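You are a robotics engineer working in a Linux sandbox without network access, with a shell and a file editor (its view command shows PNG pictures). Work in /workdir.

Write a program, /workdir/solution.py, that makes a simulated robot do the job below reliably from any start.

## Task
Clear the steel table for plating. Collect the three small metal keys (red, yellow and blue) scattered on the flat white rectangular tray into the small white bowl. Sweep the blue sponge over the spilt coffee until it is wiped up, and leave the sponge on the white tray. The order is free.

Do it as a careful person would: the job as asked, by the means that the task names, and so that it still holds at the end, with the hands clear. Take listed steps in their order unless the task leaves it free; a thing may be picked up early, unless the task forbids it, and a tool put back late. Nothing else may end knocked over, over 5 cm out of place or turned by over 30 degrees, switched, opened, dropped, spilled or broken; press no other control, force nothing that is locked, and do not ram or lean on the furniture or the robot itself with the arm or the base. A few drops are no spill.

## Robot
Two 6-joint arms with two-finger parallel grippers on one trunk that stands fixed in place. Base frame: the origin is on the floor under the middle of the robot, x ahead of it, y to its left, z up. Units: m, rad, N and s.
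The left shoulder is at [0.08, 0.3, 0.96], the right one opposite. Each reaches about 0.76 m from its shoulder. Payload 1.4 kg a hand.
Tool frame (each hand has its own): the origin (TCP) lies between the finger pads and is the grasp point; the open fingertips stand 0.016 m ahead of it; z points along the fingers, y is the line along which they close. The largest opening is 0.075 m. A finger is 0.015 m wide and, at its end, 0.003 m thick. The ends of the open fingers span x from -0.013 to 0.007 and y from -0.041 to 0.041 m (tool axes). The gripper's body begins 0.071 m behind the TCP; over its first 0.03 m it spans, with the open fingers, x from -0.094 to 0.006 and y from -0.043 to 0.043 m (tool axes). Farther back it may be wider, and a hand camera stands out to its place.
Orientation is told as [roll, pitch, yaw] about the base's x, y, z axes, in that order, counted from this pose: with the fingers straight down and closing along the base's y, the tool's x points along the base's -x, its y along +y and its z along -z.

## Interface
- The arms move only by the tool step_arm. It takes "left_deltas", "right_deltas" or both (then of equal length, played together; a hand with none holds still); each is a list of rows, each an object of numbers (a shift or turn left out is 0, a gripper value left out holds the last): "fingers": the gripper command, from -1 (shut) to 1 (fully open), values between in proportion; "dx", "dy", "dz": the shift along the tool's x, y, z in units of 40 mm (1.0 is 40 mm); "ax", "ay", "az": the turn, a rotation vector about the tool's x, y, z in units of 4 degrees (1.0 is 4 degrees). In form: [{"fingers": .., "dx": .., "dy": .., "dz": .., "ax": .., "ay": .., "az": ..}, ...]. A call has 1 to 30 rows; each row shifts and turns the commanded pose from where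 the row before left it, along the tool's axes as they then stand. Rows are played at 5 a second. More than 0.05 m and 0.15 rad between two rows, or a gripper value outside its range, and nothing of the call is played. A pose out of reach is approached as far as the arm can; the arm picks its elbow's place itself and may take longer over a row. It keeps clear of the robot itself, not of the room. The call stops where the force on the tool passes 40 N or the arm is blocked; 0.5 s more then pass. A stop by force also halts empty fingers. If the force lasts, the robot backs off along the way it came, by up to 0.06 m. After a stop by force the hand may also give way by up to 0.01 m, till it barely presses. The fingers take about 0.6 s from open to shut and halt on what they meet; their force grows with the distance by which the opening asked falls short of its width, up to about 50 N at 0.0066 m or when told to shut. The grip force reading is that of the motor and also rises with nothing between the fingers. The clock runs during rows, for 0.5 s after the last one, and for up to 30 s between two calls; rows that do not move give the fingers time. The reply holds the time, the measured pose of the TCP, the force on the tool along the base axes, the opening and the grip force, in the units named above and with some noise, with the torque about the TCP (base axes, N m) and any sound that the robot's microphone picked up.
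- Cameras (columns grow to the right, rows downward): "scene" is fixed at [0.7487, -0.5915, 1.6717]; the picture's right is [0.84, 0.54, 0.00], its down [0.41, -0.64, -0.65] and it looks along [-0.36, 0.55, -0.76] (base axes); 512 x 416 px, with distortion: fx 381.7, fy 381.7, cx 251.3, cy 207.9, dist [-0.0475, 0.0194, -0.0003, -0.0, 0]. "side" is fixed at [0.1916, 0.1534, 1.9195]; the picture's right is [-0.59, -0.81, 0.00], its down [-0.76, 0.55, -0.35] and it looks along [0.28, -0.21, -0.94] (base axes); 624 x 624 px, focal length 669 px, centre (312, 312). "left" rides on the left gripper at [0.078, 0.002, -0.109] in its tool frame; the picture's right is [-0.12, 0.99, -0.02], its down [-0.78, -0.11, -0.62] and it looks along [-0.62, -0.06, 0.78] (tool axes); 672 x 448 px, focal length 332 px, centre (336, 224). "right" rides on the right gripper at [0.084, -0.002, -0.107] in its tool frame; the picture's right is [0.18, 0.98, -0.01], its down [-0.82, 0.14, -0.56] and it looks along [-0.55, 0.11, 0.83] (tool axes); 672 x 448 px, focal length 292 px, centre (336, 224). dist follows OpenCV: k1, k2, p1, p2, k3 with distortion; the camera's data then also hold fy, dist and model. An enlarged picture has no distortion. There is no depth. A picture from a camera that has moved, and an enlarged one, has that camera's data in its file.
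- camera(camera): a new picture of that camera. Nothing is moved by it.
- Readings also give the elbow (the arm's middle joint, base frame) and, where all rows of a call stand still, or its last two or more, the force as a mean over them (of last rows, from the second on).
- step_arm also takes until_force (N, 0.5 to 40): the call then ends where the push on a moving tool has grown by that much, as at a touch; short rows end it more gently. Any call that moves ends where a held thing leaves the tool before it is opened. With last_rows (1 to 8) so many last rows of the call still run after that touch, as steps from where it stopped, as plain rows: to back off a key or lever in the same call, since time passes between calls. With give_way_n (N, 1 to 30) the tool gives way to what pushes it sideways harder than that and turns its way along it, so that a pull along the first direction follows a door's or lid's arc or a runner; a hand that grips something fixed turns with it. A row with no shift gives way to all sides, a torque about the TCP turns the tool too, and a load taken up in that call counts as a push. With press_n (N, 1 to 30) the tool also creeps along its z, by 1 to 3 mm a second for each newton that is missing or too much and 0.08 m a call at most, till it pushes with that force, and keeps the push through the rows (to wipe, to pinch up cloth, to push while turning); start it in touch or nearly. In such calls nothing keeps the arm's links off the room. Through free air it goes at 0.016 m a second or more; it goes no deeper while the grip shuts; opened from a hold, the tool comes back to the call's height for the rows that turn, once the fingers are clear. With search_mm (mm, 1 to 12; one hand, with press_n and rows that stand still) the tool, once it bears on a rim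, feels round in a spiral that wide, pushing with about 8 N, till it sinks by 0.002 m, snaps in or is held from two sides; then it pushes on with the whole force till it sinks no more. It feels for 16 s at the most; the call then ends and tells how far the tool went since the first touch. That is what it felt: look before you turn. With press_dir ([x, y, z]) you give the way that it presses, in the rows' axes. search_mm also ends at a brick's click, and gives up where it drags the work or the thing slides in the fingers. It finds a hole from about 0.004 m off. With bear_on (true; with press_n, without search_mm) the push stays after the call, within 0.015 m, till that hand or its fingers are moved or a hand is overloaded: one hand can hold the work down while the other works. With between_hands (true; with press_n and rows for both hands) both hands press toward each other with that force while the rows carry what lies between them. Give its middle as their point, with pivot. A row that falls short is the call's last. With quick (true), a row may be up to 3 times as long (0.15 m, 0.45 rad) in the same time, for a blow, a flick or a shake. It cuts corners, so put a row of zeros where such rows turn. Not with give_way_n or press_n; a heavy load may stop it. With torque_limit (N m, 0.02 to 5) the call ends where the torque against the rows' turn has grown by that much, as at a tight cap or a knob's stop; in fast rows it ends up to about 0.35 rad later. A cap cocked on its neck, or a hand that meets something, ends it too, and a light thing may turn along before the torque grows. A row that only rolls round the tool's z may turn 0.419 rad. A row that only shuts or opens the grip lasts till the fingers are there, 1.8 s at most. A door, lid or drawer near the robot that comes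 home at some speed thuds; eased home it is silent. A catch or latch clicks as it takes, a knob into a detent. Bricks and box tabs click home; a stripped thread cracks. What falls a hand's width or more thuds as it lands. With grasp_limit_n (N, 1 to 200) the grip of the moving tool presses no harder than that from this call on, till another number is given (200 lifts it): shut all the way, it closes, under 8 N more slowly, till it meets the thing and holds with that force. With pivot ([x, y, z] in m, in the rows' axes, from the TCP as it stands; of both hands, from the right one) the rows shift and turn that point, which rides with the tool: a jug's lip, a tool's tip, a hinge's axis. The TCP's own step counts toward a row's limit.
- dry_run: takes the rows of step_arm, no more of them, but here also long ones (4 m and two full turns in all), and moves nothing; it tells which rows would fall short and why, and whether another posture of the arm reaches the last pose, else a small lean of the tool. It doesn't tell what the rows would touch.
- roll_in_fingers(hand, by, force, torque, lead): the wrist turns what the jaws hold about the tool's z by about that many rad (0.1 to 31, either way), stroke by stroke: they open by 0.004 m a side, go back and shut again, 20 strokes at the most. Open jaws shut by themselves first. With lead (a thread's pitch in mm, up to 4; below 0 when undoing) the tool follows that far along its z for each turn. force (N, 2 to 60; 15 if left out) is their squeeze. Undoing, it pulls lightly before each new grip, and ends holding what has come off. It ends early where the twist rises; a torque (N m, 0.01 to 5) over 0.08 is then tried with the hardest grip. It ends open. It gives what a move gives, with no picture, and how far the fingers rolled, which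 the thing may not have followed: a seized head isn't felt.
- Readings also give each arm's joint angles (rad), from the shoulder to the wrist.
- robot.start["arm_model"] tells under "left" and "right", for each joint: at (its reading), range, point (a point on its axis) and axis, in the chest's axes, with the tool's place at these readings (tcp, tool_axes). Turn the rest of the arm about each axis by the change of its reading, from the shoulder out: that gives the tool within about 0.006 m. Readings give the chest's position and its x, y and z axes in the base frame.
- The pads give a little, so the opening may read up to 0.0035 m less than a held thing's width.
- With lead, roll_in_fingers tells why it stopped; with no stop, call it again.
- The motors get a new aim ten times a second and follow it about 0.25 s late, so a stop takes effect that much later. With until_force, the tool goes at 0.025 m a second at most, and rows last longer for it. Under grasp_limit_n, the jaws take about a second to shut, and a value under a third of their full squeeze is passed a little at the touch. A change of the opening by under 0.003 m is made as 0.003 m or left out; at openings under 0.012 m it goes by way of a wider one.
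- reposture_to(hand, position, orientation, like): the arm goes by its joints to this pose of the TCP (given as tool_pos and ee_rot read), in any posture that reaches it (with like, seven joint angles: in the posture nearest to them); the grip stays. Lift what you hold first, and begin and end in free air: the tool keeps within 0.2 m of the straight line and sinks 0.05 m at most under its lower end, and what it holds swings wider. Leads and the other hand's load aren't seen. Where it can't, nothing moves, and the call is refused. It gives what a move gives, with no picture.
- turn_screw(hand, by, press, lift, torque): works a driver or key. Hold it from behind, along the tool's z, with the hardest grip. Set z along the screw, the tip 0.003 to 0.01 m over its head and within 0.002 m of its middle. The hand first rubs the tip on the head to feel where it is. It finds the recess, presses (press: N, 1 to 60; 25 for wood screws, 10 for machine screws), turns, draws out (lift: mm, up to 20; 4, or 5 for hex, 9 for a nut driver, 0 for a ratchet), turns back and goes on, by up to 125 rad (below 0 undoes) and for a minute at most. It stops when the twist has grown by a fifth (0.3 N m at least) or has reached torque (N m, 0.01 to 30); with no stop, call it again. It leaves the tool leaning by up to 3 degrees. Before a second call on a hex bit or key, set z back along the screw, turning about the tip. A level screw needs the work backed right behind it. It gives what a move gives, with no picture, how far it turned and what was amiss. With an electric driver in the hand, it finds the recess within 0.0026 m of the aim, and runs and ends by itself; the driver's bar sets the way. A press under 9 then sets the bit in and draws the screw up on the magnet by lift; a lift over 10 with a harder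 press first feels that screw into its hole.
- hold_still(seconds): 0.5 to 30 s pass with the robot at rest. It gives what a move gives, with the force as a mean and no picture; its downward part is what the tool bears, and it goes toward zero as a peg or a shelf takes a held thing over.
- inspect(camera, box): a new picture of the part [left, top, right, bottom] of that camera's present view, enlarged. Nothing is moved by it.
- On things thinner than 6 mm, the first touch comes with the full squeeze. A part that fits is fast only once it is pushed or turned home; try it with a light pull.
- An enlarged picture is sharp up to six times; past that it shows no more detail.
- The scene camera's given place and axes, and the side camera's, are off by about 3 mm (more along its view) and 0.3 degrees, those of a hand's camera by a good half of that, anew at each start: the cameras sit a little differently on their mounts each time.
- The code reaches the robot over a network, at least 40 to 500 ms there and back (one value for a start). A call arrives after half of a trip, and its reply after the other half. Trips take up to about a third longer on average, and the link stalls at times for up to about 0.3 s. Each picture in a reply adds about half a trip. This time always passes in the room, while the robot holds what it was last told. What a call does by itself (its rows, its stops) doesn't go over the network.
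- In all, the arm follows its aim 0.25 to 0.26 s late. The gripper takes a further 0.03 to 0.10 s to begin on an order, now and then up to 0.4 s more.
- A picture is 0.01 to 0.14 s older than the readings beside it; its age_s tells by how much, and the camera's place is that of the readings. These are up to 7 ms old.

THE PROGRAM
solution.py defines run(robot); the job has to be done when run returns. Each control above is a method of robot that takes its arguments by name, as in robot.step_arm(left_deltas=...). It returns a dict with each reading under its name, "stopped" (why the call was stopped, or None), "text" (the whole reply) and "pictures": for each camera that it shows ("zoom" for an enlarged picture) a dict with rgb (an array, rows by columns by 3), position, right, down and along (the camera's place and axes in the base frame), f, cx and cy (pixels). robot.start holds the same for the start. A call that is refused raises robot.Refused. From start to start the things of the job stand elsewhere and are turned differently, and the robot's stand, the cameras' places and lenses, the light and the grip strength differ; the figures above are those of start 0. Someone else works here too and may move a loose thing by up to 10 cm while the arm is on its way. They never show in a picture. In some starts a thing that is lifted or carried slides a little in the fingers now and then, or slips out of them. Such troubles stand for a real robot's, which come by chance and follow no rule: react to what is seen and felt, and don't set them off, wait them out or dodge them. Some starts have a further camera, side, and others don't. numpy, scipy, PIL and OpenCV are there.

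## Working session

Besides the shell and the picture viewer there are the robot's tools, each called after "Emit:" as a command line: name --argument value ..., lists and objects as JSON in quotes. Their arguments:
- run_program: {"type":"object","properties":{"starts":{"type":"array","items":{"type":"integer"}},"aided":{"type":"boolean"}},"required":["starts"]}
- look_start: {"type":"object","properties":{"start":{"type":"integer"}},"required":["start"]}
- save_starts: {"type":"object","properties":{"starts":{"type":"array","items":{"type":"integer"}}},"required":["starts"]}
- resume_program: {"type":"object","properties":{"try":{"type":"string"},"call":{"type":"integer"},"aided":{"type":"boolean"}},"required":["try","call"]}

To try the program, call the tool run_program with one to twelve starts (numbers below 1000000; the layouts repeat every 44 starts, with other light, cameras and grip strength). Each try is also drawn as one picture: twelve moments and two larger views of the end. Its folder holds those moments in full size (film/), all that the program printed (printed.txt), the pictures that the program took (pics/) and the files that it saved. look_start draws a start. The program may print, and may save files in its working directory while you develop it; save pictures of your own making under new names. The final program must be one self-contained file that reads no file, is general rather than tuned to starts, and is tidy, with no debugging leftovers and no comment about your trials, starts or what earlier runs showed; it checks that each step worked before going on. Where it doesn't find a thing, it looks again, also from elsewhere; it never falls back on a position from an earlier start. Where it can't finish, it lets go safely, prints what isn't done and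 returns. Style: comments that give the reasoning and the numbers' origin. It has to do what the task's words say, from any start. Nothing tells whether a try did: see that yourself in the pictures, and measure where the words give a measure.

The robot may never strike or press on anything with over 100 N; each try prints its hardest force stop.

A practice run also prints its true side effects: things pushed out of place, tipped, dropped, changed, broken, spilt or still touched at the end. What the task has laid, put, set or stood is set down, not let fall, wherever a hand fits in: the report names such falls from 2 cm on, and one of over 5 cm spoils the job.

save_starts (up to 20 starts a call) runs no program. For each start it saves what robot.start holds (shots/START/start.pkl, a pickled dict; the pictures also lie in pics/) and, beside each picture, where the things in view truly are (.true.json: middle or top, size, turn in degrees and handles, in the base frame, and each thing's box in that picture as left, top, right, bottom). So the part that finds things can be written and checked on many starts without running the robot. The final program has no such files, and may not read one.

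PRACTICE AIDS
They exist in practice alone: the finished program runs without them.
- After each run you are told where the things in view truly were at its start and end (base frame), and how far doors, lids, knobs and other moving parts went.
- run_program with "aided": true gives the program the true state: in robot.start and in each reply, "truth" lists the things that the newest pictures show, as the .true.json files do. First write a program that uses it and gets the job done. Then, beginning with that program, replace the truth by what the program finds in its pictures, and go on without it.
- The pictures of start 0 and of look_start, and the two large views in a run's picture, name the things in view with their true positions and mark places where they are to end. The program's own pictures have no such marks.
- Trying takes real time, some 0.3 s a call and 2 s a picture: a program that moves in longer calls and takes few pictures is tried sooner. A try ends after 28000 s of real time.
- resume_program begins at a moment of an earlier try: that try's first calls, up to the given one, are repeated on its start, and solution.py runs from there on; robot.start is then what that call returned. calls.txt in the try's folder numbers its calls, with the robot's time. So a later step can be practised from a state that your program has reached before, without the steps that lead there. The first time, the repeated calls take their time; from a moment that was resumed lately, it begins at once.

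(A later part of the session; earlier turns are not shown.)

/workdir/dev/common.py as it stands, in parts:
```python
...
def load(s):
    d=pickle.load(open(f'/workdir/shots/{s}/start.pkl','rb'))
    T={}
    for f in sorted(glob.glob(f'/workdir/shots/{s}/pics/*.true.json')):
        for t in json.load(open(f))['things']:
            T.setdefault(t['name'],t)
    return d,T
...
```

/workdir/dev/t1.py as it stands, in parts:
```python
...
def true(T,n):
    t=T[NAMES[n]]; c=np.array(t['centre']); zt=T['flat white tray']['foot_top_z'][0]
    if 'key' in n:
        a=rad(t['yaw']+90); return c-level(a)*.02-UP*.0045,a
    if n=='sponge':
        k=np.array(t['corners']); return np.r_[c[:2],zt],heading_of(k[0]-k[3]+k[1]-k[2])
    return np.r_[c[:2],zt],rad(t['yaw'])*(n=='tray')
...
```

View /workdir/view/z.png

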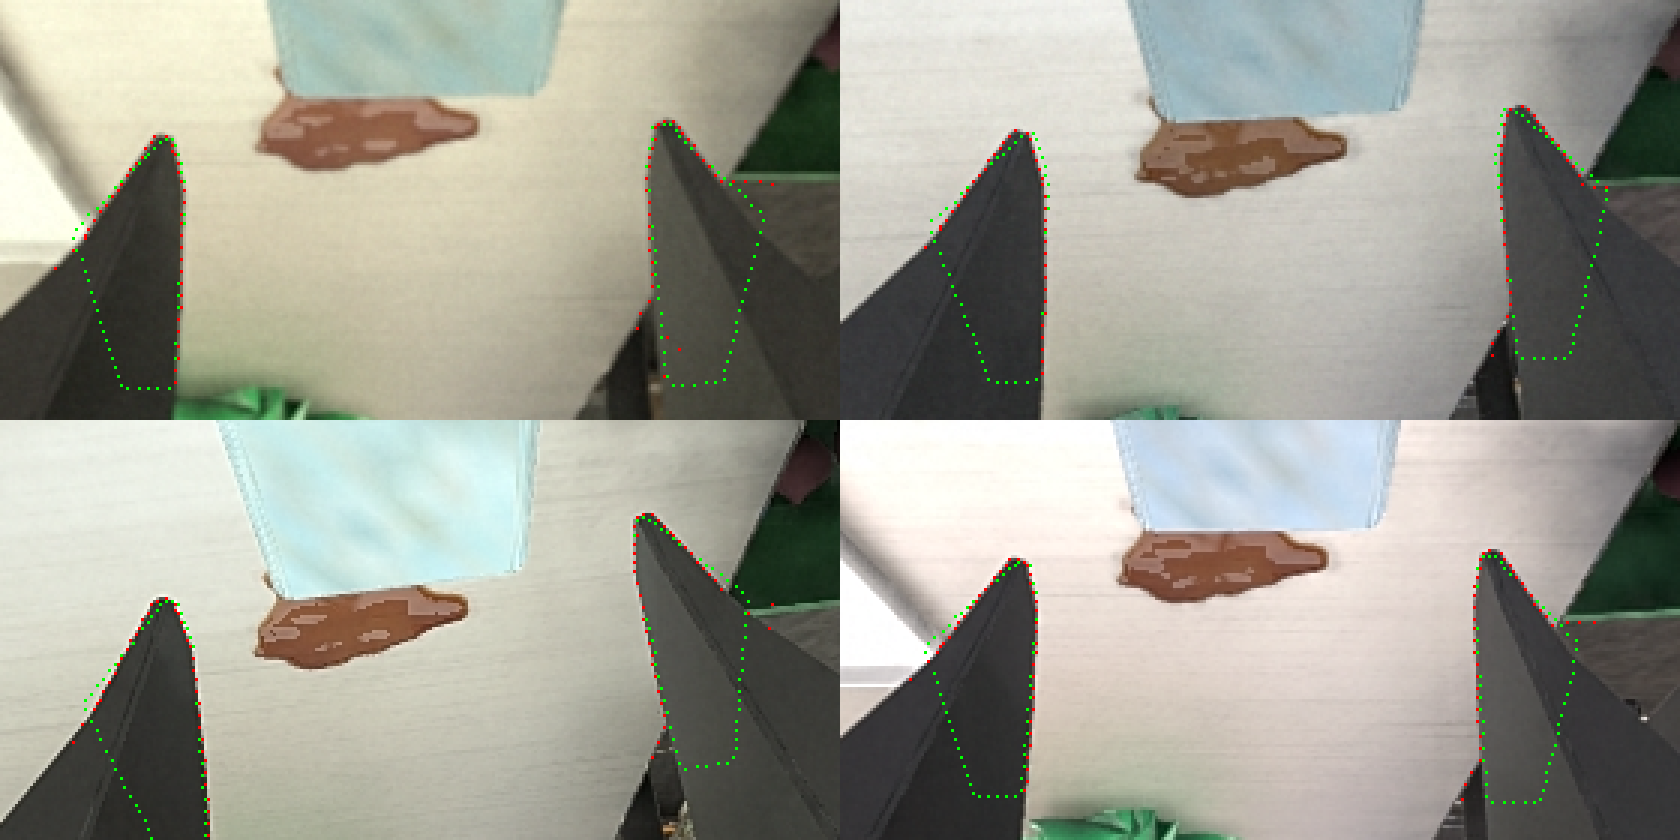

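```bash
cd /workdir && ls . src dev runs && cat src/p1_arm.py
```

```text
.:
dev
pics
runs
shots
solution.py
src
start0
view

dev:
common.py
draw.py
explib.py
fit0.pkl
fit0.py
fit1.py
g.py
kin.py
mk.sh
per0.py
sol.py
t1.py

runs:
003_start0
004_start0
004_start2
004_start7
005_start1
005_start11
005_start13
005_start17
005_start18
005_start2
005_start21
005_start22
005_start25
005_start26
005_start31
005_start5

src:
p1_arm.py
p2_vision.py
import copy
import itertools

import cv2
import numpy as np
from scipy.spatial.transform import Rotation

UP = np.array([0.0, 0.0, 1.0])
HANDS = ("left", "right")
rad = np.radians


class Trouble(Exception):
    """A step did not work; the text says which."""


# ---------------------------------------------------------------- geometry

def unit(v):
    v = np.asarray(v, float)
    return v / np.maximum(np.linalg.norm(v, axis=-1, keepdims=True), 1e-12)


def length(v):
    return np.linalg.norm(v, axis=-1)


def wrap(angle, period=2 * np.pi):
    return (angle + period / 2) % period - period / 2


def turn(vector):
    return Rotation.from_rotvec(vector).as_matrix()


def turn_vector(matrix):
    return Rotation.from_matrix(matrix).as_rotvec()


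def about(axis, angle):
    """Rotation matrices about x, y or z (0, 1, 2) for an array of angles."""
    angle = np.asarray(angle, float)
    i, j = (axis + 1) % 3, (axis + 2) % 3
    m = np.zeros(angle.shape + (3, 3))
    m[..., axis, axis] = 1
    m[..., i, i] = m[..., j, j] = np.cos(angle)
    m[..., j, i] = np.sin(angle)
    m[..., i, j] = -np.sin(angle)
    return m


def level(angle):
    """Horizontal unit vectors at these headings."""
    return about(2, angle)[..., 0]


def heading_of(v):
    return np.arctan2(v[..., 1], v[..., 0])


def attitude(heading, tilt, lean=0.0):
    """Tool axes with the fingers tilted from straight down toward a heading.

    The closing line lies across the heading, and `lean` off the horizontal.
    """
    return about(2, heading) @ about(0, lean) @ about(1, np.pi - np.asarray(tilt))


def placed(points, p, R):
    """Points of a body at one pose or at an array of poses."""
    return np.asarray(p)[..., None, :] + points @ np.swapaxes(R, -1, -2)


def combinations(*values):
    return [a.ravel() for a in np.meshgrid(*values, indexing="ij")]


class Kinematics:
    """Closed-form model of one arm, with its lengths taken from arm_model.

    The arm is a vertical turning joint, three parallel pitch joints, a wrist
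    yaw and a roll. Its angles are counted here from the upright, stretched arm.
    """

    def __init__(self, start, hand):
        model, chest = start["arm_model"][hand], np.array(start["chest position"])
        real = [i for i, (low, high) in enumerate(model["range"]) if high > low]
        point, axis = np.array(model["point"])[real] + chest, np.array(model["axis"])[real]
        tcp, R = np.array(model["tcp"]) + chest, np.array(model["tool_axes"]).T
        z = R[:, 2]
        wrist = point[5] + z * ((point[4] - point[5]) @ z)
        self.foot = np.array([point[0, 0], point[0, 1], point[1, 2]])
        self.offset = length(point[1, :2] - point[0, :2])
        self.links = length(np.diff([point[1], point[2], point[3], wrist], axis=0))
        self.wrist = R.T @ (wrist - tcp)
        sense = np.sign([axis[0, 2], 1, 1, 1, axis[4] @ np.cross(axis[1], z), axis[5] @ z])
        ends = (np.array(model["range"])[real].T - np.array(model["at"])[real]) * sense
        ends += self.joints(tcp, R)[0]
        self.low, self.high = ends.min(0), ends.max(0)

    def joints(self, p, R):
        """Joint angles for tool poses, and how much stretch the elbow has left (m)."""
        upper, fore, last = self.links
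        w = p + R @ self.wrist - self.foot
        swing = heading_of(w)
        local = about(2, -swing) @ R
        pitch = np.arctan2(local[..., 0, 2], local[..., 2, 2]) % (2 * np.pi)
        yaw = -np.arcsin(np.clip(local[..., 1, 2], -1, 1))
        roll = np.arctan2(local[..., 1, 0], local[..., 1, 1])
        out = length(w[..., :2]) - self.offset - last * np.sin(pitch)
        up = w[..., 2] - last * np.cos(pitch)
        span = np.hypot(out, up)
        elbow = np.arccos(np.clip((span**2 - upper**2 - fore**2) / (2 * upper * fore), -1, 1))
        shoulder = np.arctan2(out, up) - np.arctan2(fore * np.sin(elbow),
                                                    upper + fore * np.cos(elbow))
        q = np.stack([swing, shoulder, elbow, pitch - shoulder - elbow, yaw, roll], -1)
        return q, upper + fore - span

    def pose(self, q):
        pitch = np.cumsum(q[..., 1:4], -1)
        R = (about(2, q[..., 0]) @ about(1, pitch[..., 2])
             @ about(0, q[..., 4]) @ about(2, q[..., 5]))
        out, up = self.offset + np.sin(pitch) @ self.links, np.cos(pitch) @ self.links
        w = self.foot + level(q[..., 0]) * out[..., None] + UP * up[..., None]
        return w - R @ self.wrist, R
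```

```bash
cd /workdir && cat src/p2_vision.py
```

```text
# ------------------------------------------------------------------ pictures

def ramp(x, low, high):
    return np.clip((x - low) / (high - low), 0, 1)


def white_of(rgb):
    """A camera's colour cast: steel, floor and robot are grey and fill its view."""
    pixels = rgb[::3, ::3].reshape(-1, 3).astype(np.float32)
    top = pixels.max(1)
    grey = pixels[(top > 45) & (top < 248) & (np.ptp(pixels, axis=1) < 0.3 * top)]
    if not len(grey):
        return np.ones(3, np.float32)
    return np.median(grey / grey.mean(1, keepdims=True), 0)


class Picture:
    """One picture with its camera, freed of the colour cast."""

    def __init__(self, camera, data, white):
        self.camera = camera
        self.p = np.array(data["position"], float)
        self.R = np.stack([data["right"], data["down"], data["along"]], 1)
        self.f = np.array([data["f"], data.get("fy", data["f"])])
        self.centre = np.array([data["cx"], data["cy"]]) - 0.5  # pixel middles
        self.dist = np.array(data.get("dist", np.zeros(5)), float)
        rgb = cv2.GaussianBlur(data["rgb"].astype(np.float32), (0, 0), 0.8)
        # All channels are cut at one level, so that overexposed steel stays grey.
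        self.rgb = np.minimum(rgb / white, 255 / white.max()).astype(np.float32)
        self.hue, self.saturation, self.value = cv2.split(
            cv2.cvtColor(self.rgb, cv2.COLOR_RGB2HSV))
        self.clear = np.ones(self.hue.shape, np.float32)  # 0 where the robot hides the view

    def project(self, points):
        """Pixels of points, and the pixels per metre at each."""
        d = (points - self.p) @ self.R
        depth = np.maximum(d[..., 2:], 0.005)
        xy = d[..., :2] / depth
        r2 = np.minimum((xy**2).sum(-1, keepdims=True), 1.5)
        xy = xy * (1 + self.dist[0] * r2 + self.dist[1] * r2**2)
        return self.centre + self.f * xy, self.f[0] / depth[..., 0]

    def tint(self, hue, spread, low, high):
        """From 0 to 1: how far each pixel has this hue, saturated from `low` up."""
        off = np.abs(wrap(self.hue - hue, 360))
        return (ramp(off, spread + 5, spread - 5) * ramp(self.saturation, low, high)
                * ramp(self.value, 20, 40)).astype(np.float32)

    def shows(self, points):
        """For each point, whether it is in the frame and not behind the robot."""
        return sample(self.clear, self.project(np.atleast_2d(points))[0][None])[0] > 0.9


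def sample(image, pixels):
    return cv2.remap(image, np.clip(pixels, -1e4, 1e4).astype(np.float32), None, cv2.INTER_LINEAR)


class TopView:
    """A square of a horizontal plane, resampled from a picture; rows run along x."""

    def __init__(self, picture, centre, radius, step):
        count = int(radius / step)
        ticks = np.arange(-count, count + 1) * step
        x, y = np.meshgrid(ticks, ticks, indexing="ij")
        self.points = centre + np.stack([x, y, 0 * x], -1)
        self.pixels, scale = picture.project(self.points)
        self.blur = np.clip(0.35 * step * scale[count, count], 0.1, 2.0)
        self.clear = sample(picture.clear, self.pixels) > 0.9

    def of(self, image):
        return sample(cv2.GaussianBlur(image, (0, 0), self.blur), self.pixels)


def correlate(image, kernel):
    return cv2.filter2D(image.astype(np.float32), -1, kernel.astype(np.float32),
                        borderType=cv2.BORDER_CONSTANT)


def disc(radius):
    return cv2.getStructuringElement(cv2.MORPH_ELLIPSE, (2 * radius + 1, 2 * radius + 1))


def ring_round(mask, inner, outer):
    mask = mask.astype(np.uint8)
    return cv2.dilate(mask, disc(outer)) > cv2.dilate(mask, disc(inner))


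def peak_along(score):
    """Per row: the place of the highest score, to a fraction of a column, and that score."""
    at = np.clip(score.argmax(1), 1, score.shape[1] - 2)
    a, b, c = (score[np.arange(len(score)), at + k] for k in (-1, 0, 1))
    return at + np.clip(0.5 * (c - a) / np.maximum(2 * b - a - c, 1e-6), -1, 1), b


# -------------------------------------------------------------------- shapes

def box(x, y, z, rounding=0.0):
    """A rounded box: the middles of its eight corner balls, and their radius."""
    spans = [(low + rounding, high - rounding) for low, high in (x, y, z)]
    return np.array(list(itertools.product(*spans))), rounding


class Solid:
    """A coloured thing of convex parts, known by its silhouette."""

    def __init__(self, parts, tints, step, yaws, roughness, ragged=()):
        self.parts, self.tints, self.ragged = parts, tints, list(ragged)
        self.step, self.yaws, self.roughness = step, yaws, roughness
        self.height = parts[0][0][:, 2].mean()
        self.radius = max(length(c[:, :2]).max() + r for c, r in parts)

    def layers(self, picture, view):
        return [view.of(picture.tint(*tint)) * view.clear for tint in self.tints]

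    def kernels(self, yaw, sight):
        """Per part: its colour inside the silhouette counts for, round it against."""
        half = int(1.5 * self.radius / self.step) + 6
        masks = []
        for corners, rounding in self.parts:
            points = corners @ about(2, yaw).T
            points = points[:, :2] - (points[:, 2:] - self.height) * sight[:2] / min(sight[2], -0.3)
            cells = np.round(points[:, ::-1] / self.step + half).astype(np.int32)
            mask = np.zeros((2 * half + 1,) * 2, np.uint8)
            cv2.fillConvexPoly(mask, cv2.convexHull(cells), 1)
            masks.append(cv2.dilate(mask, disc(int(rounding / self.step))) > 0)
        rings = [ring_round(mask, 1, 4) & ~np.any(masks, 0) for mask in masks]
        shares = np.sqrt([mask.sum() for mask in masks])
        return [share / shares.sum() * (mask / mask.sum() - ring / ring.sum())
                for share, mask, ring in zip(shares, masks, rings)]

    def silhouette(self, picture, p, R):
        """Points every 2 mm: on the body, in the picture, and the outward direction there."""
        hulls, found = [], []
        for corners, rounding in self.parts + self.ragged:
            pixels, scale = picture.project(placed(corners, p, R))
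            order = cv2.convexHull(pixels.astype(np.float32), returnPoints=False)[:, 0]
            along = unit(np.roll(pixels[order], -1, 0) - pixels[order])
            normals = np.stack([along[:, 1], -along[:, 0]], 1)
            bounds = (normals * pixels[order]).sum(1) + (rounding + 0.001) * scale[order]
            hulls.append((corners[order], normals, bounds))
        for index, (_, rounding) in enumerate(self.parts):
            corners, normals, _ = hulls[index]
            for a, b, normal in zip(corners, np.roll(corners, -1, 0), normals):
                count = int(length(b - a) / 0.002) + 1
                body = a + (b - a) * (np.arange(count)[:, None] + 0.5) / count
                pixels, scale = picture.project(placed(body, p, R))
                pixels = pixels + normal * rounding * scale[:, None]
                free = np.ones(count, bool)
                for _, other_normals, bounds in hulls[:index] + hulls[index + 1:]:
                    free &= (pixels @ other_normals.T - bounds).max(1) > 1
                found.append((body[free], pixels[free], np.tile(normal, (free.sum(), 1))))
        return [np.concatenate(column) for column in zip(*found)]

    def inside(self, picture):
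        return np.max([picture.tint(*tint) for tint in self.tints], 0)

    def edges(self, picture, p, R, reach):
        """Per outline point: how many pixels farther out the picture shows the edge."""
        body, pixels, normals = self.silhouette(picture, p, R)
        limit = np.minimum(reach * picture.project(placed(body, p, R))[1] + 2, 60)
        count = int(limit.max()) + 3
        ticks = np.arange(-count, count + 1)
        line = pixels[:, None] + ticks[:, None] * normals[:, None]
        inside, rgb = sample(self.inside(picture), line), sample(picture.rgb, line)
        clear = sample(picture.clear, line) > 0.9
        clear = clear[:, :-6] & clear[:, 6:]
        # The edge is the steepest change of colour across which the tint is lost.
        score = length(rgb[:, 4:-2] - rgb[:, 2:-4]) * ramp(inside[:, :-6] - inside[:, 6:], 0, 0.8)
        at, strength = peak_along(score * clear * (np.abs(ticks[3:-3]) < limit[:, None]))
        return body, normals, at + ticks[3], clear[:, count - 3], strength > 3


def finger(side, gap, stations):
    """Corners of one finger in tool axes, at the given rows of FINGER."""
    return np.array([(x, side * (gap / 2 + y), z) for z, back, front, thickness in FINGER[stations]
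                     for x in (back, front) for y in (0, thickness)])


class FingerTips(Solid):
    """The dark ends of the two fingers, in tool axes."""

    def __init__(self, gap):
        super().__init__([(finger(side, gap, [0, 1]), 0.0) for side in (-1, 1)], [], 0, [], 0.0003)

    def inside(self, picture):
        darkest = cv2.erode(picture.value, disc(5))
        return ramp(picture.value - darkest, 50, 15) * (darkest < 110)


class Rim:
    """A white thing on bright steel, known by its rim: a rectangle with round corners."""

    def __init__(self, half_x, half_y, corner, height, yaws):
        self.core, self.corner = np.array([half_x, half_y]) - corner, corner
        self.height, self.yaws = height, yaws
        self.radius, self.step, self.roughness = length(self.core) + corner, 0.002, 0.0012
        angles = (np.arange(72) + 0.5) * np.pi / 36
        loop = level(angles) * corner + np.sign(level(angles)) * [*self.core, 0]
        loop = np.vstack([loop, loop[:1]])
        run = np.r_[0, np.cumsum(length(np.diff(loop, axis=0)))]
        ticks = np.linspace(0, run[-1], int(run[-1] / 0.003), endpoint=False)
        self.points = np.stack([np.interp(ticks, run, c) for c in loop.T], 1) + UP * height
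        self.normals = np.cross(unit(np.roll(self.points, -1, 0) - np.roll(self.points, 1, 0)), UP)

    def beyond(self, local):
        """How far points lie outside the rim's line, seen from above."""
        d = np.abs(local[..., :2]) - self.core
        return length(np.maximum(d, 0)) + np.minimum(d.max(-1), 0) - self.corner

    def layers(self, picture, view):
        """Directions (as doubled angles) of edges and of thin light lines, faint or strong."""
        shade = np.log(view.of(picture.rgb).mean(2) + 10)
        gx, gy = np.gradient(shade)
        xx, yy, xy = (cv2.Sobel(shade, -1, *order) / 4 for order in ((0, 2), (2, 0), (1, 1)))
        clear = cv2.erode(view.clear.astype(np.uint8), disc(2))
        # The streaks of brushed steel stay under about 1 % and so count for little.
        edge = 0.5 * clear / (gx**2 + gy**2 + 0.012**2)
        line = 0.8 * clear * (xx + yy < 0) / np.sqrt((xx - yy)**2 + 4 * xy**2 + 0.025**2)
        return [cv2.GaussianBlur(layer, (0, 0), 0.7) for layer in
                ((gx**2 - gy**2) * edge - (xx - yy) * line, 2 * gx * gy * edge - 2 * xy * line)]

    def kernels(self, yaw, sight):
        half = int(self.radius / self.step) + 2
        cells = np.round((self.points @ about(2, yaw).T)[:, :2] / self.step).astype(int) + half
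        angles = 2 * (heading_of(self.normals) + yaw)
        kernels = np.zeros((2, 2 * half + 1, 2 * half + 1))
        for kernel, values in zip(kernels, (np.cos(angles), np.sin(angles))):
            np.add.at(kernel, tuple(cells.T), values / len(cells))
        return kernels

    def edges(self, picture, p, R, reach):
        """As Solid.edges; the rim's top is a line lighter than the shade 3 mm to either side."""
        step, side = 0.0005, 6
        count = int((reach + 0.001) / step) + side
        ticks = np.arange(-count, count + 1) * step
        across = self.points[:, None] + ticks[:, None] * self.normals[:, None]
        line = picture.project(p + across @ R.T)[0]
        shade = cv2.GaussianBlur(np.log(sample(picture.rgb, line).mean(2) + 10), (0, 0), 1.2)
        clear = sample(picture.clear, line) > 0.9
        clear = clear[:, :-2 * side] & clear[:, 2 * side:]
        rises = [np.clip(shade[:, side:-side] - beside, -0.1, 0.1) for beside
                 in (shade[:, :-2 * side], shade[:, 2 * side:])]
        score = (rises[0] + rises[1] + 2 * np.minimum(*rises)) * clear
        at, strength = peak_along(cv2.GaussianBlur(score, (7, 1), 1.5))
        along = unit(np.roll(line[:, count], -1, 0) - np.roll(line[:, count], 1, 0))
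        normals = np.stack([along[:, 1], -along[:, 0]], 1)
        per_tick = ((line[:, count + 1] - line[:, count]) * normals).sum(1)
        return (self.points, normals, (at + side - count) * per_tick,
                clear[:, count - side], strength > 0.015)


def search(picture, shape, centre, radius, count=1):
    """The likeliest (score, place, yaw) of a shape standing at the height of `centre`."""
    middle = centre + UP * shape.height
    view = TopView(picture, middle, radius + shape.radius, shape.step)
    layers = shape.layers(picture, view)
    best, best_yaw = np.full(view.clear.shape, -1.0), np.zeros(view.clear.shape)
    for yaw in shape.yaws:
        score = sum(map(correlate, layers, shape.kernels(yaw, unit(middle - picture.p))))
        best_yaw[score > best] = yaw
        best = np.maximum(best, score)
    best[length(view.points - middle) > radius] = -1
    found = []
    for _ in range(count):
        cell = np.unravel_index(best.argmax(), best.shape)
        found.append((best[cell], view.points[cell] - UP * shape.height, best_yaw[cell]))
        best[length(view.points - view.points[cell]) < shape.radius] = -1
    return found


class Match:
    """A shape's pose fitted to the edges in one picture (robust Gauss-Newton).

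    `spread` is the covariance (shift, then turn) of the first guess. `shown` is
    the share of the outline in free view, `agrees` the share of that with an edge
    on it, and `weight` the inverse covariance of the pose from this picture alone.
    """

    def __init__(self, picture, shape, p, R, spread, reach=0.008):
        prior, moved = np.linalg.inv(spread), np.zeros(6)
        for reach in reach * np.array([1, 0.7, 0.5, 0.35, 0.3]):
            body, normals, miss, shown, found = shape.edges(picture, p, R, reach)
            arms = body @ R.T
            pixels, scale = picture.project(p + arms)
            slope = np.stack([((picture.project(p + arms + d)[0] - pixels) * normals).sum(1)
                              for d in np.eye(3) * 1e-5], 1) / 1e-5
            J = np.hstack([slope, np.cross(arms, slope)])
            noise = np.hypot(0.4, shape.roughness * length(slope))
            step = np.zeros(6)
            for tolerance in (reach * scale, 0.5 * reach * scale, 3 * noise, 2 * noise, 2 * noise):
                rest = miss - J @ step
                # Neighbouring edge points err together: eight count as one.
                w = (shown & found) / (1 + (rest / tolerance)**2)**2 / noise**2 / 8
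                self.weight = J.T @ (J * w[:, None])
                step = np.linalg.solve(self.weight + prior, J.T @ (w * miss) - prior @ moved)
            p, R, moved = p + step[:3], turn(step[3:]) @ R, moved + step
        rest = miss - J @ step
        self.p, self.R, self.pull = p, R, J.T @ (w * rest)
        self.shown = shown.mean()
        near = np.abs(rest) < 2 * noise + 0.0005 * scale
        self.agrees = (shown & found & near).sum() / max(shown.sum(), 1)


# A finger as the hand cameras show it, from its tip back. Each row: z, the least and
# the greatest x there, and the thickness.
FINGER = np.array([(0.016, -0.005, 0.004, 0.002), (-0.012, -0.024, 0.0075, 0.008),
                   (-0.035, -0.040, 0.010, 0.016), (-0.066, -0.062, 0.014, 0.036)])

# Sizes in metres, as measured on enlarged pictures. A key's origin lies under the
# middle of its head and its x runs along the blade; the blade's teeth are left out.
# A tint is a hue and its spread in degrees, and the saturations at which it begins
# and is full; the spreads leave room for the shifts of colour and light.
KEY_TINTS = {"red key": (0, 24, 0.25, 0.5), "yellow key": (50, 22, 0.2, 0.5),
             "blue key": (215, 28, 0.3, 0.5)}
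BRASS, PALE_BLUE, COFFEE = (45, 25, 0.12, 0.35), (200, 45, 0.05, 0.16), (22, 32, 0.17, 0.33)
KEYS = tuple(KEY_TINTS)
HEAD = np.array([0.045, 0.028, 0.0095])
BLADE_END = 0.0625
SPONGE = np.array([0.11, 0.07, 0.035])
TRAY_FLOOR = 0.004
KEY_PARTS = [box((-HEAD[0] / 2, HEAD[0] / 2), (-HEAD[1] / 2, HEAD[1] / 2), (0, HEAD[2]), 0.003),
             box((0.02, BLADE_END), (-0.0042, 0.0042), (0.0033, 0.006))]
KEY_TEETH = box((0.034, 0.058), (-0.0068, -0.003), (0.0033, 0.006))
SHAPES = {name: Solid(KEY_PARTS, [tint, BRASS], 0.0015, rad(np.arange(0, 360, 8)), 0.0003,
                      [KEY_TEETH]) for name, tint in KEY_TINTS.items()}
SHAPES["sponge"] = Solid([box((-SPONGE[0] / 2, SPONGE[0] / 2), (-SPONGE[1] / 2, SPONGE[1] / 2),
                              (0, SPONGE[2]), 0.004)],
                         [PALE_BLUE], 0.003, rad(np.arange(-90, 90, 7.5)), 0.0007)
SHAPES["tray"] = Rim(0.098, 0.128, 0.012, 0.012, rad(np.arange(-90, 90, 2)))
SHAPES["bowl"] = Rim(0.0675, 0.0675, 0.0675, 0.056, [0.0])
```

```bash
cd /workdir && cat dev/common.py dev/explib.py dev/t1.py dev/draw.py dev/mk.sh; cat solution.py | tail -80
```

```text
import pickle, json, glob, os, numpy as np, cv2
def load(s):
    d=pickle.load(open(f'/workdir/shots/{s}/start.pkl','rb'))
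    T={}
    for f in sorted(glob.glob(f'/workdir/shots/{s}/pics/*.true.json')):
        for t in json.load(open(f))['things']:
            T.setdefault(t['name'],t)
    return d,T
def starts():
    return sorted(int(x) for x in os.listdir('/workdir/shots'))
def mosaic(ims,cols,name,size=None):
    if size: ims=[cv2.resize(i,size,interpolation=cv2.INTER_AREA if i.shape[1]>size[0] else cv2.INTER_CUBIC) for i in ims]
    h=max(i.shape[0] for i in ims); w=max(i.shape[1] for i in ims)
    rows=(len(ims)+cols-1)//cols
    M=np.zeros((rows*h,cols*w,3),np.uint8)
    for k,i in enumerate(ims):
        M[k//cols*h:k//cols*h+i.shape[0],k%cols*w:k%cols*w+i.shape[1]]=i
    cv2.imwrite(f'/workdir/view/{name}.png',M[:,:,::-1])
import numpy as np, cv2, pickle, time
from scipy.spatial.transform import Rotation as Rot
R0=np.diag([-1.,1.,-1.])
def rv(v): return Rot.from_rotvec(v).as_matrix()
def pose(r,h): return np.array(r[h+'_tool_pos']), Rot.from_euler('xyz',r[h+'_ee_rot']).as_matrix()@R0
def ori(az,tilt,roll=0,side=0):
    az,tilt,roll,side=np.radians([az,tilt,roll,side])
    return rv([0,0,az])@rv([0,-tilt,0])@rv([side,0,0])@rv([0,0,roll])@R0
class B:
    def __init__(s,robot):
        s.r=robot; s.last=robot.start; s.cmd={h:pose(s.last,h) for h in ('left','right')}; s.log=[('start',s.last,dict(s.cmd))]
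    def rec(s,tag,r):
        s.log.append((tag,r,dict(s.cmd)))
        if 'left_tool_pos' in r: s.last=r
        return r
    def show(s,h,tag=''):
        r=s.last; p,R=pose(r,h); pc,Rc=s.cmd[h]
        print(tag,'t',r['time_s'],'p',p,'err',np.round((p-pc)*1e3,1),np.round(np.degrees(Rot.from_matrix(R@Rc.T).as_rotvec()),1),'F',r[h+'_ft_force'],'gap',r[h+'_finger_gap'],r[h+'_finger_force'],r['stopped'] or '')
    def go(s,h,p,R=None,step=0.025,fingers=None,rest=0,tag='go',**kw):
        p0,Ra=s.cmd[h]; p=np.array(p,float); R=Ra if R is None else R
        w=Rot.from_matrix(Ra.T@R).as_rotvec()
        n=int(min(30-rest,max(1,np.ceil(np.linalg.norm(p-p0)/step),np.ceil(np.linalg.norm(w)/0.1))))
        rows=[]
        for i in range(n):
            d=(Ra@rv(w*i/n)).T@(p-p0)/n/0.04; a=np.degrees(w/n)/4
            row=dict(zip(('dx','dy','dz','ax','ay','az'),map(float,[*d,*a])))
            if fingers is not None: row['fingers']=fingers
            rows.append(row)
        rows+=[{'dx':0.0}]*rest
        s.cmd[h]=(p,R)
        r=s.rec(tag,s.r.step_arm(**{h+'_deltas':rows},**kw)); s.show(h,tag); return r
    def cam(s,c,tag='cam'): return s.rec(tag,s.r.camera(camera=c))
    def zoom(s,c,P,rad,tag='zoom'):
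        k=s.r.start['pictures'][c]; d=np.array(P)-k['position']; z=d@k['along']
        u,v=k['cx']+k['f']*(d@k['right'])/z,k['cy']+k['f']*(d@k['down'])/z; a=k['f']*rad/z
        H,W=k['rgb'].shape[:2]
        return s.rec(tag,s.r.inspect(camera=c,box=[int(max(0,u-a)),int(max(0,v-a)),int(min(W,u+a)),int(min(H,v+a))]))
    def save(s): pickle.dump(s.log,open('log.pkl','wb'))
from common import *; from sol import *; from explib import pose
import sys,time
np.set_printoptions(precision=1,suppress=True,linewidth=220,floatmode='fixed')
NAMES={'red key':'van key','yellow key':'gas key','blue key':'gate key','sponge':'blue sponge','tray':'flat white tray','bowl':'soup bowl'}
def true(T,n):
    t=T[NAMES[n]]; c=np.array(t['centre']); zt=T['flat white tray']['foot_top_z'][0]
    if 'key' in n:
        a=rad(t['yaw']+90); return c-level(a)*.02-UP*.0045,a
    if n=='sponge':
        k=np.array(t['corners']); return np.r_[c[:2],zt],heading_of(k[0]-k[3]+k[1]-k[2])
    return np.r_[c[:2],zt],rad(t['yaw'])*(n=='tray')
if __name__=='__main__':
  for s in (1,2,5,11,13,17,18,21,22,25,26,31):
    L=pickle.load(open(f'../runs/005_start{s}/log.pkl','rb')); st=L[0][1]; T={t['name']:t for t in st['truth']}
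    W={c:white_of(p['rgb']) for c,p in st['pictures'].items()}
    for ci,c in ((-1,'scene'),):
        g=lambda tag:Picture(c,[list(r['pictures'].values())[0] for t,r,_ in L if t==tag][ci],W[c])
        o=[]
        for tag,n in [('ztray',k) for k in KEYS]+[('ztray','tray'),('zbowl','bowl'),('zbowl2','bowl'),('zsponge','sponge')]:
            pic=g(tag); p,a=true(T,n); r=search(pic,SHAPES[n],p,0.12,2); sc,q,b=r[0]
            m=Match(pic,SHAPES[n],q,about(2,b),np.diag([.01,.01,.0001,.001,.001,.2])**2)
            o.append('%s %.2f/%.2f %s %.0f %.2f'%(n[:2],sc,r[1][0],(m.p-p)[:2]*1e3,np.degrees(wrap(heading_of(m.R[:,0])-a)),m.agrees))
        print(s,' | '.join(o))
from t1 import *
def draw(im,pic,shape,p,R,reach=0.003):
    body,N,miss,shown,found=shape.edges(pic,p,R,reach)
    uv=shape.silhouette(pic,p,R)[1] if hasattr(shape,'silhouette') else pic.project(placed(body,p,R))[0]
    for u,n,m,s,f in zip(uv,N,miss,shown,found):
        cv2.circle(im,tuple(int(x) for x in np.round(np.clip(u,-1e4,1e4))),0,(0,255,0) if s else (255,255,0),-1)
        if f and s: cv2.circle(im,tuple(int(x) for x in np.round(u+n*m)),0,(255,0,0),-1)
if __name__=='__main__':
  ims=[]
  for s in (17,22):
    L=pickle.load(open(f'../runs/005_start{s}/log.pkl','rb')); st=L[0][1]; T={t['name']:t for t in st['truth']}
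    d=[list(r['pictures'].values())[0] for t,r,_ in L if t=='ztray'][-1]; pic=Picture('scene',d,white_of(st['pictures']['scene']['rgb']))
    p,a=true(T,'tray'); sc,q,b=search(pic,SHAPES['tray'],p,0.12)[0]; print(sc,(q-p)*1e3,b-a)
    im=d['rgb'].copy(); draw(im,pic,SHAPES['tray'],q,about(2,b),0.008); ims.append(im)
  mosaic(ims,2,'z')
#!/bin/bash
cd /workdir; cat src/p*.py > dev/sol.py

    The arm is a vertical turning joint, three parallel pitch joints, a wrist
    yaw and a roll. Its angles are counted here from the upright, stretched arm.
    """

    def __init__(self, start, hand):
        model, chest = start["arm_model"][hand], np.array(start["chest position"])
        real = [i for i, (low, high) in enumerate(model["range"]) if high > low]
        point, axis = np.array(model["point"])[real] + chest, np.array(model["axis"])[real]
        tcp, R = np.array(model["tcp"]) + chest, np.array(model["tool_axes"]).T
        z = R[:, 2]
        wrist = point[5] + z * ((point[4] - point[5]) @ z)
        self.foot = np.array([point[0, 0], point[0, 1], point[1, 2]])
        self.offset = length(point[1, :2] - point[0, :2])
        self.links = length(np.diff([point[1], point[2], point[3], wrist], axis=0))
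        self.wrist = R.T @ (wrist - tcp)
        sense = np.sign([axis[0, 2], 1, 1, 1, axis[4] @ np.cross(axis[1], z), axis[5] @ z])
        ends = (np.array(model["range"])[real].T - np.array(model["at"])[real]) * sense
        ends += self.joints(tcp, R)[0]
        self.low, self.high = ends.min(0), ends.max(0)

    def joints(self, p, R):
        """Joint angles for tool poses, and how much stretch the elbow has left (m)."""
        upper, fore, last = self.links
        w = p + R @ self.wrist - self.foot
        swing = heading_of(w)
        local = about(2, -swing) @ R
        pitch = np.arctan2(local[..., 0, 2], local[..., 2, 2]) % (2 * np.pi)
        yaw = -np.arcsin(np.clip(local[..., 1, 2], -1, 1))
        roll = np.arctan2(local[..., 1, 0], local[..., 1, 1])
        out = length(w[..., :2]) - self.offset - last * np.sin(pitch)
        up = w[..., 2] - last * np.cos(pitch)
        span = np.hypot(out, up)
        elbow = np.arccos(np.clip((span**2 - upper**2 - fore**2) / (2 * upper * fore), -1, 1))
        shoulder = np.arctan2(out, up) - np.arctan2(fore * np.sin(elbow),
                                                    upper + fore * np.cos(elbow))
        q = np.stack([swing, shoulder, elbow, pitch - shoulder - elbow, yaw, roll], -1)
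        return q, upper + fore - span

    def pose(self, q):
        pitch = np.cumsum(q[..., 1:4], -1)
        R = (about(2, q[..., 0]) @ about(1, pitch[..., 2])
             @ about(0, q[..., 4]) @ about(2, q[..., 5]))
        out, up = self.offset + np.sin(pitch) @ self.links, np.cos(pitch) @ self.links
        w = self.foot + level(q[..., 0]) * out[..., None] + UP * up[..., None]
        return w - R @ self.wrist, R
def run(robot):
    b=B(robot); b.show=lambda *a:None
    T={t['name']:t for t in robot.start['truth']}
    K={h:Kinematics(robot.start,h) for h in HANDS}
    def ok(h,p,R):
        q,s=K[h].joints(p,R); return s>0.005 and (q>K[h].low+.06).all() and (q<K[h].high-.06).all()
    def jgo(h,p,R):
        k=K[h]; q0=k.joints(*b.cmd[h])[0]; q1=k.joints(np.array(p),R)[0]
        n=int(np.clip(max(length(p-b.cmd[h][0])/0.02,abs(q1-q0).max()/0.06),2,28)); P,RR=k.pose(np.linspace(q0,q1,n+1))
        rows=[dict(zip(('dx','dy','dz','ax','ay','az'),map(float,[*(RR[i].T@(P[i+1]-P[i])/.04),*(np.degrees(turn_vector(RR[i].T@RR[i+1]))/4)]))) for i in range(n)]+[{'dx':0.0}]*2
        b.cmd[h]=(np.array(p),R); r=b.rec('go',robot.step_arm(**{h+'_deltas':rows}))
        if length(pose(r,h)[0]-p)>0.015: print('off',r['stopped'],[v for k,v in r.items() if 'reach' in k]); b.cmd[h]=pose(r,h)
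    def over(h,P,az=None,t0=10):
        az=heading_of(P-K[h].foot) if az is None else az
        for t in range(t0,85,5):
            if ok(h,P,attitude(az,rad(t))): jgo(h,P,attitude(az,rad(t))); return
        print('no pose')
    c=np.array(T['blue sponge']['corners']); a=heading_of(c[0]-c[3]); S=np.array(T['blue sponge']['centre']); BW=np.array(T['soup bowl']['centre'])
    try:
        for c in ('side','scene'):
            if c in robot.start['pictures']:
                b.zoom(c,T['flat white tray']['centre'],0.18,'ztray'); b.zoom(c,BW,0.12,'zbowl'); b.zoom(c,S+level(a)*.06,0.13,'zsponge')
        for h in HANDS:
            p,R=b.cmd[h]
            if p[2]<0.95: jgo(h,np.array([p[0],p[1],1.0]),attitude(0,rad(20)))
        over('left',S+UP*.09-level(a)*.03,a,25); b.cam('left','hsponge')
        over('left',S+UP*.06-level(a)*.02,a,35); b.cam('left','hsponge')
        over('left',S+UP*.1+level(a)*.06,a,25); b.cam('left','hstain')
        h='right' if BW[1]<.1 else 'left'
        C=np.mean([T[n]['centre'] for n in T if 'key' in n],0)
        over(h,C+UP*.12-unit(C-K[h].foot)*.08); b.cam(h,'hkeys')
        over(h,BW+UP*.13-unit(BW-K[h].foot)*.08); b.cam(h,'hbowl')
        over(h,BW+UP*.07); b.cam(h,'hbowl'); b.zoom('scene',BW,0.15,'zbowl2')
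    finally: b.save()
```

View /workdir/start0/pics/000_scene.png

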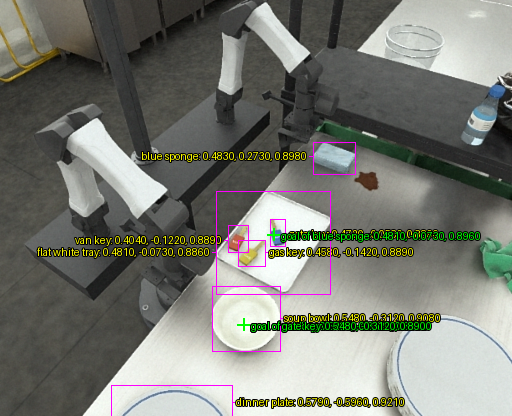

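View /workdir/start0/pics/000_side.png

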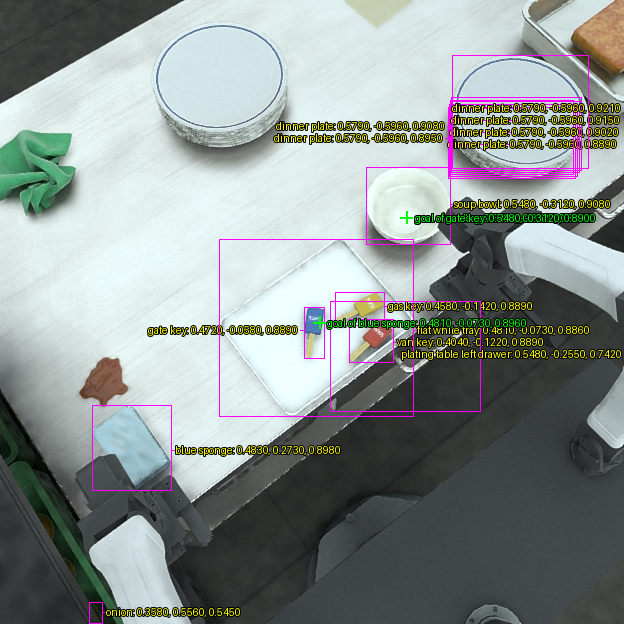

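```bash
cd /workdir && cat dev/fit1.py | head -120; ls shots/0/pics; python -c "
import json
d=json.load(open('shots/0/pics/000_scene.true.json'))
for t in d['things']: print(t)
"
```

```text
from common import *; from per0 import *; from kin import *
np.set_printoptions(precision=2,suppress=True,linewidth=200)
D=pickle.load(open('fit0.pkl','rb'))
def chain(st,h,q):
    m=st['arm_model'][h]; keep=[0,1,3,4,5,6]; o=np.array(st['chest position'])
    P=np.array(m['point'])[keep]+o; A=np.array(m['axis'])[keep]; t=np.array(m['tcp'])+o; dq=q-np.array(m['at'])[keep]
    for i in range(6):
        Q=rv(A[i]*dq[i]); t=P[i]+Q@(t-P[i]); P[i+1:]=P[i]+(P[i+1:]-P[i])@Q.T; A[i+1:]=A[i+1:]@Q.T
    return P,A,t
for s,(st,V,K) in D.items():
    for h in ('right','left'):
        k=Kin(st,h); W=np.array([1e3]*3+[57.3*2]*3)
        for name in ('j','j+tool','j+base','j+base+tool','j+base+tool+lash','j+base+tool+rot'):
            X=[];Y=[]
            for v in V:
                if v['h']!=h: continue
                P,A,t=chain(st,h,v['q']); J=np.vstack([np.cross(A,t-P).T,A.T])
                cols=[J*np.radians(1)]
                if 'base' in name: cols.append(np.vstack([np.eye(3),np.zeros((3,3))])*1e-3*3)
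                if 'tool' in name: cols.append(np.vstack([v['R'],np.zeros((3,3))])*1e-3*3)
                if 'rot' in name: cols.append(np.vstack([np.zeros((3,3)),v['R']])*np.radians(1))
                if 'lash' in name: cols.append(J*np.clip((k.ik(*v['cmd'])[0]-v['q'])/0.004,-1,1)*np.radians(1))
                X.append(np.hstack(cols)*W[:,None]); Y.append(v['e'][:6]*W)
            X=np.vstack(X);Y=np.concatenate(Y); c=np.linalg.solve(X.T@X+0.03*np.eye(X.shape[1]),X.T@Y)
            print(s,h,name,((Y-X@c).reshape(-1,6)/W*([1e3]*3+[57.3]*3)).std(0),c)
000_left.json
000_left.png
000_left.true.json
000_right.json
000_right.png
000_right.true.json
000_scene.json
000_scene.png
000_scene.true.json
000_side.json
000_side.png
000_side.true.json
{'name': 'van key', 'centre': [0.404, -0.122, 0.889], 'size': [0.028, 0.085, 0.009], 'yaw': 9.0, 'tilt': 0, 'foot_top_z': [0.884, 0.893], 'box': [228, 225, 248, 252]}
{'name': 'soup bowl', 'centre': [0.548, -0.312, 0.908], 'size': [0.14, 0.136, 0.056], 'yaw': -86.0, 'tilt': 0, 'foot_top_z': [0.88, 0.937], 'box': [212, 286, 280, 351]}
{'name': 'gas key', 'centre': [0.458, -0.142, 0.889], 'size': [0.028, 0.085, 0.009], 'yaw': -7.0, 'tilt': 0, 'foot_top_z': [0.884, 0.893], 'box': [238, 240, 265, 266]}
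{'name': 'gate key', 'centre': [0.472, -0.058, 0.889], 'size': [0.028, 0.085, 0.009], 'yaw': 45.0, 'tilt': 0, 'foot_top_z': [0.884, 0.893], 'box': [270, 219, 285, 246]}
{'name': 'blue sponge', 'centre': [0.483, 0.273, 0.898], 'corners': [[0.537, 0.242, 0.9], [0.536, 0.307, 0.896], [0.43, 0.305, 0.9], [0.431, 0.239, 0.9]], 'top_z': 0.915, 'box': [313, 142, 355, 174]}
{'name': 'flat white tray', 'centre': [0.481, -0.073, 0.886], 'size': [0.2, 0.26, 0.012], 'yaw': 1.0, 'tilt': 0, 'foot_top_z': [0.88, 0.892], 'box': [216, 191, 330, 294]}
{'name': 'plating table left drawer', 'centre': [0.548, -0.255, 0.742], 'handles': [[0.342, -0.26, 0.785]], 'moves': 'slides', 'axis': [-1.0, -0.02, 0.0], 'now': 0.0, 'shut_open': [0.0, 0.4]}
{'name': 'dinner plate', 'centre': [0.579, -0.596, 0.889], 'size': [0.23, 0.23, 0.017], 'yaw': -34.0, 'tilt': 0, 'foot_top_z': [0.88, 0.898]}
{'name': 'dinner plate', 'centre': [0.579, -0.596, 0.895], 'size': [0.23, 0.23, 0.017], 'yaw': -34.0, 'tilt': 0, 'foot_top_z': [0.887, 0.904]}
{'name': 'dinner plate', 'centre': [0.579, -0.596, 0.902], 'size': [0.23, 0.23, 0.017], 'yaw': -34.0, 'tilt': 0, 'foot_top_z': [0.893, 0.911]}
{'name': 'dinner plate', 'centre': [0.579, -0.596, 0.908], 'size': [0.23, 0.23, 0.017], 'yaw': -34.0, 'tilt': 0, 'foot_top_z': [0.9, 0.917]}
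{'name': 'dinner plate', 'centre': [0.579, -0.596, 0.915], 'size': [0.23, 0.23, 0.017], 'yaw': -34.0, 'tilt': 0, 'foot_top_z': [0.906, 0.924]}
{'name': 'dinner plate', 'centre': [0.579, -0.596, 0.921], 'size': [0.23, 0.23, 0.017], 'yaw': -34.0, 'tilt': 0, 'foot_top_z': [0.913, 0.93], 'box': [111, 385, 232, 424]}
{'name': 'onion', 'centre': [0.358, 0.556, 0.545], 'size': [0.07, 0.07, 0.064], 'yaw': -134.0, 'tilt': 14, 'foot_top_z': [0.502, 0.588]}
```

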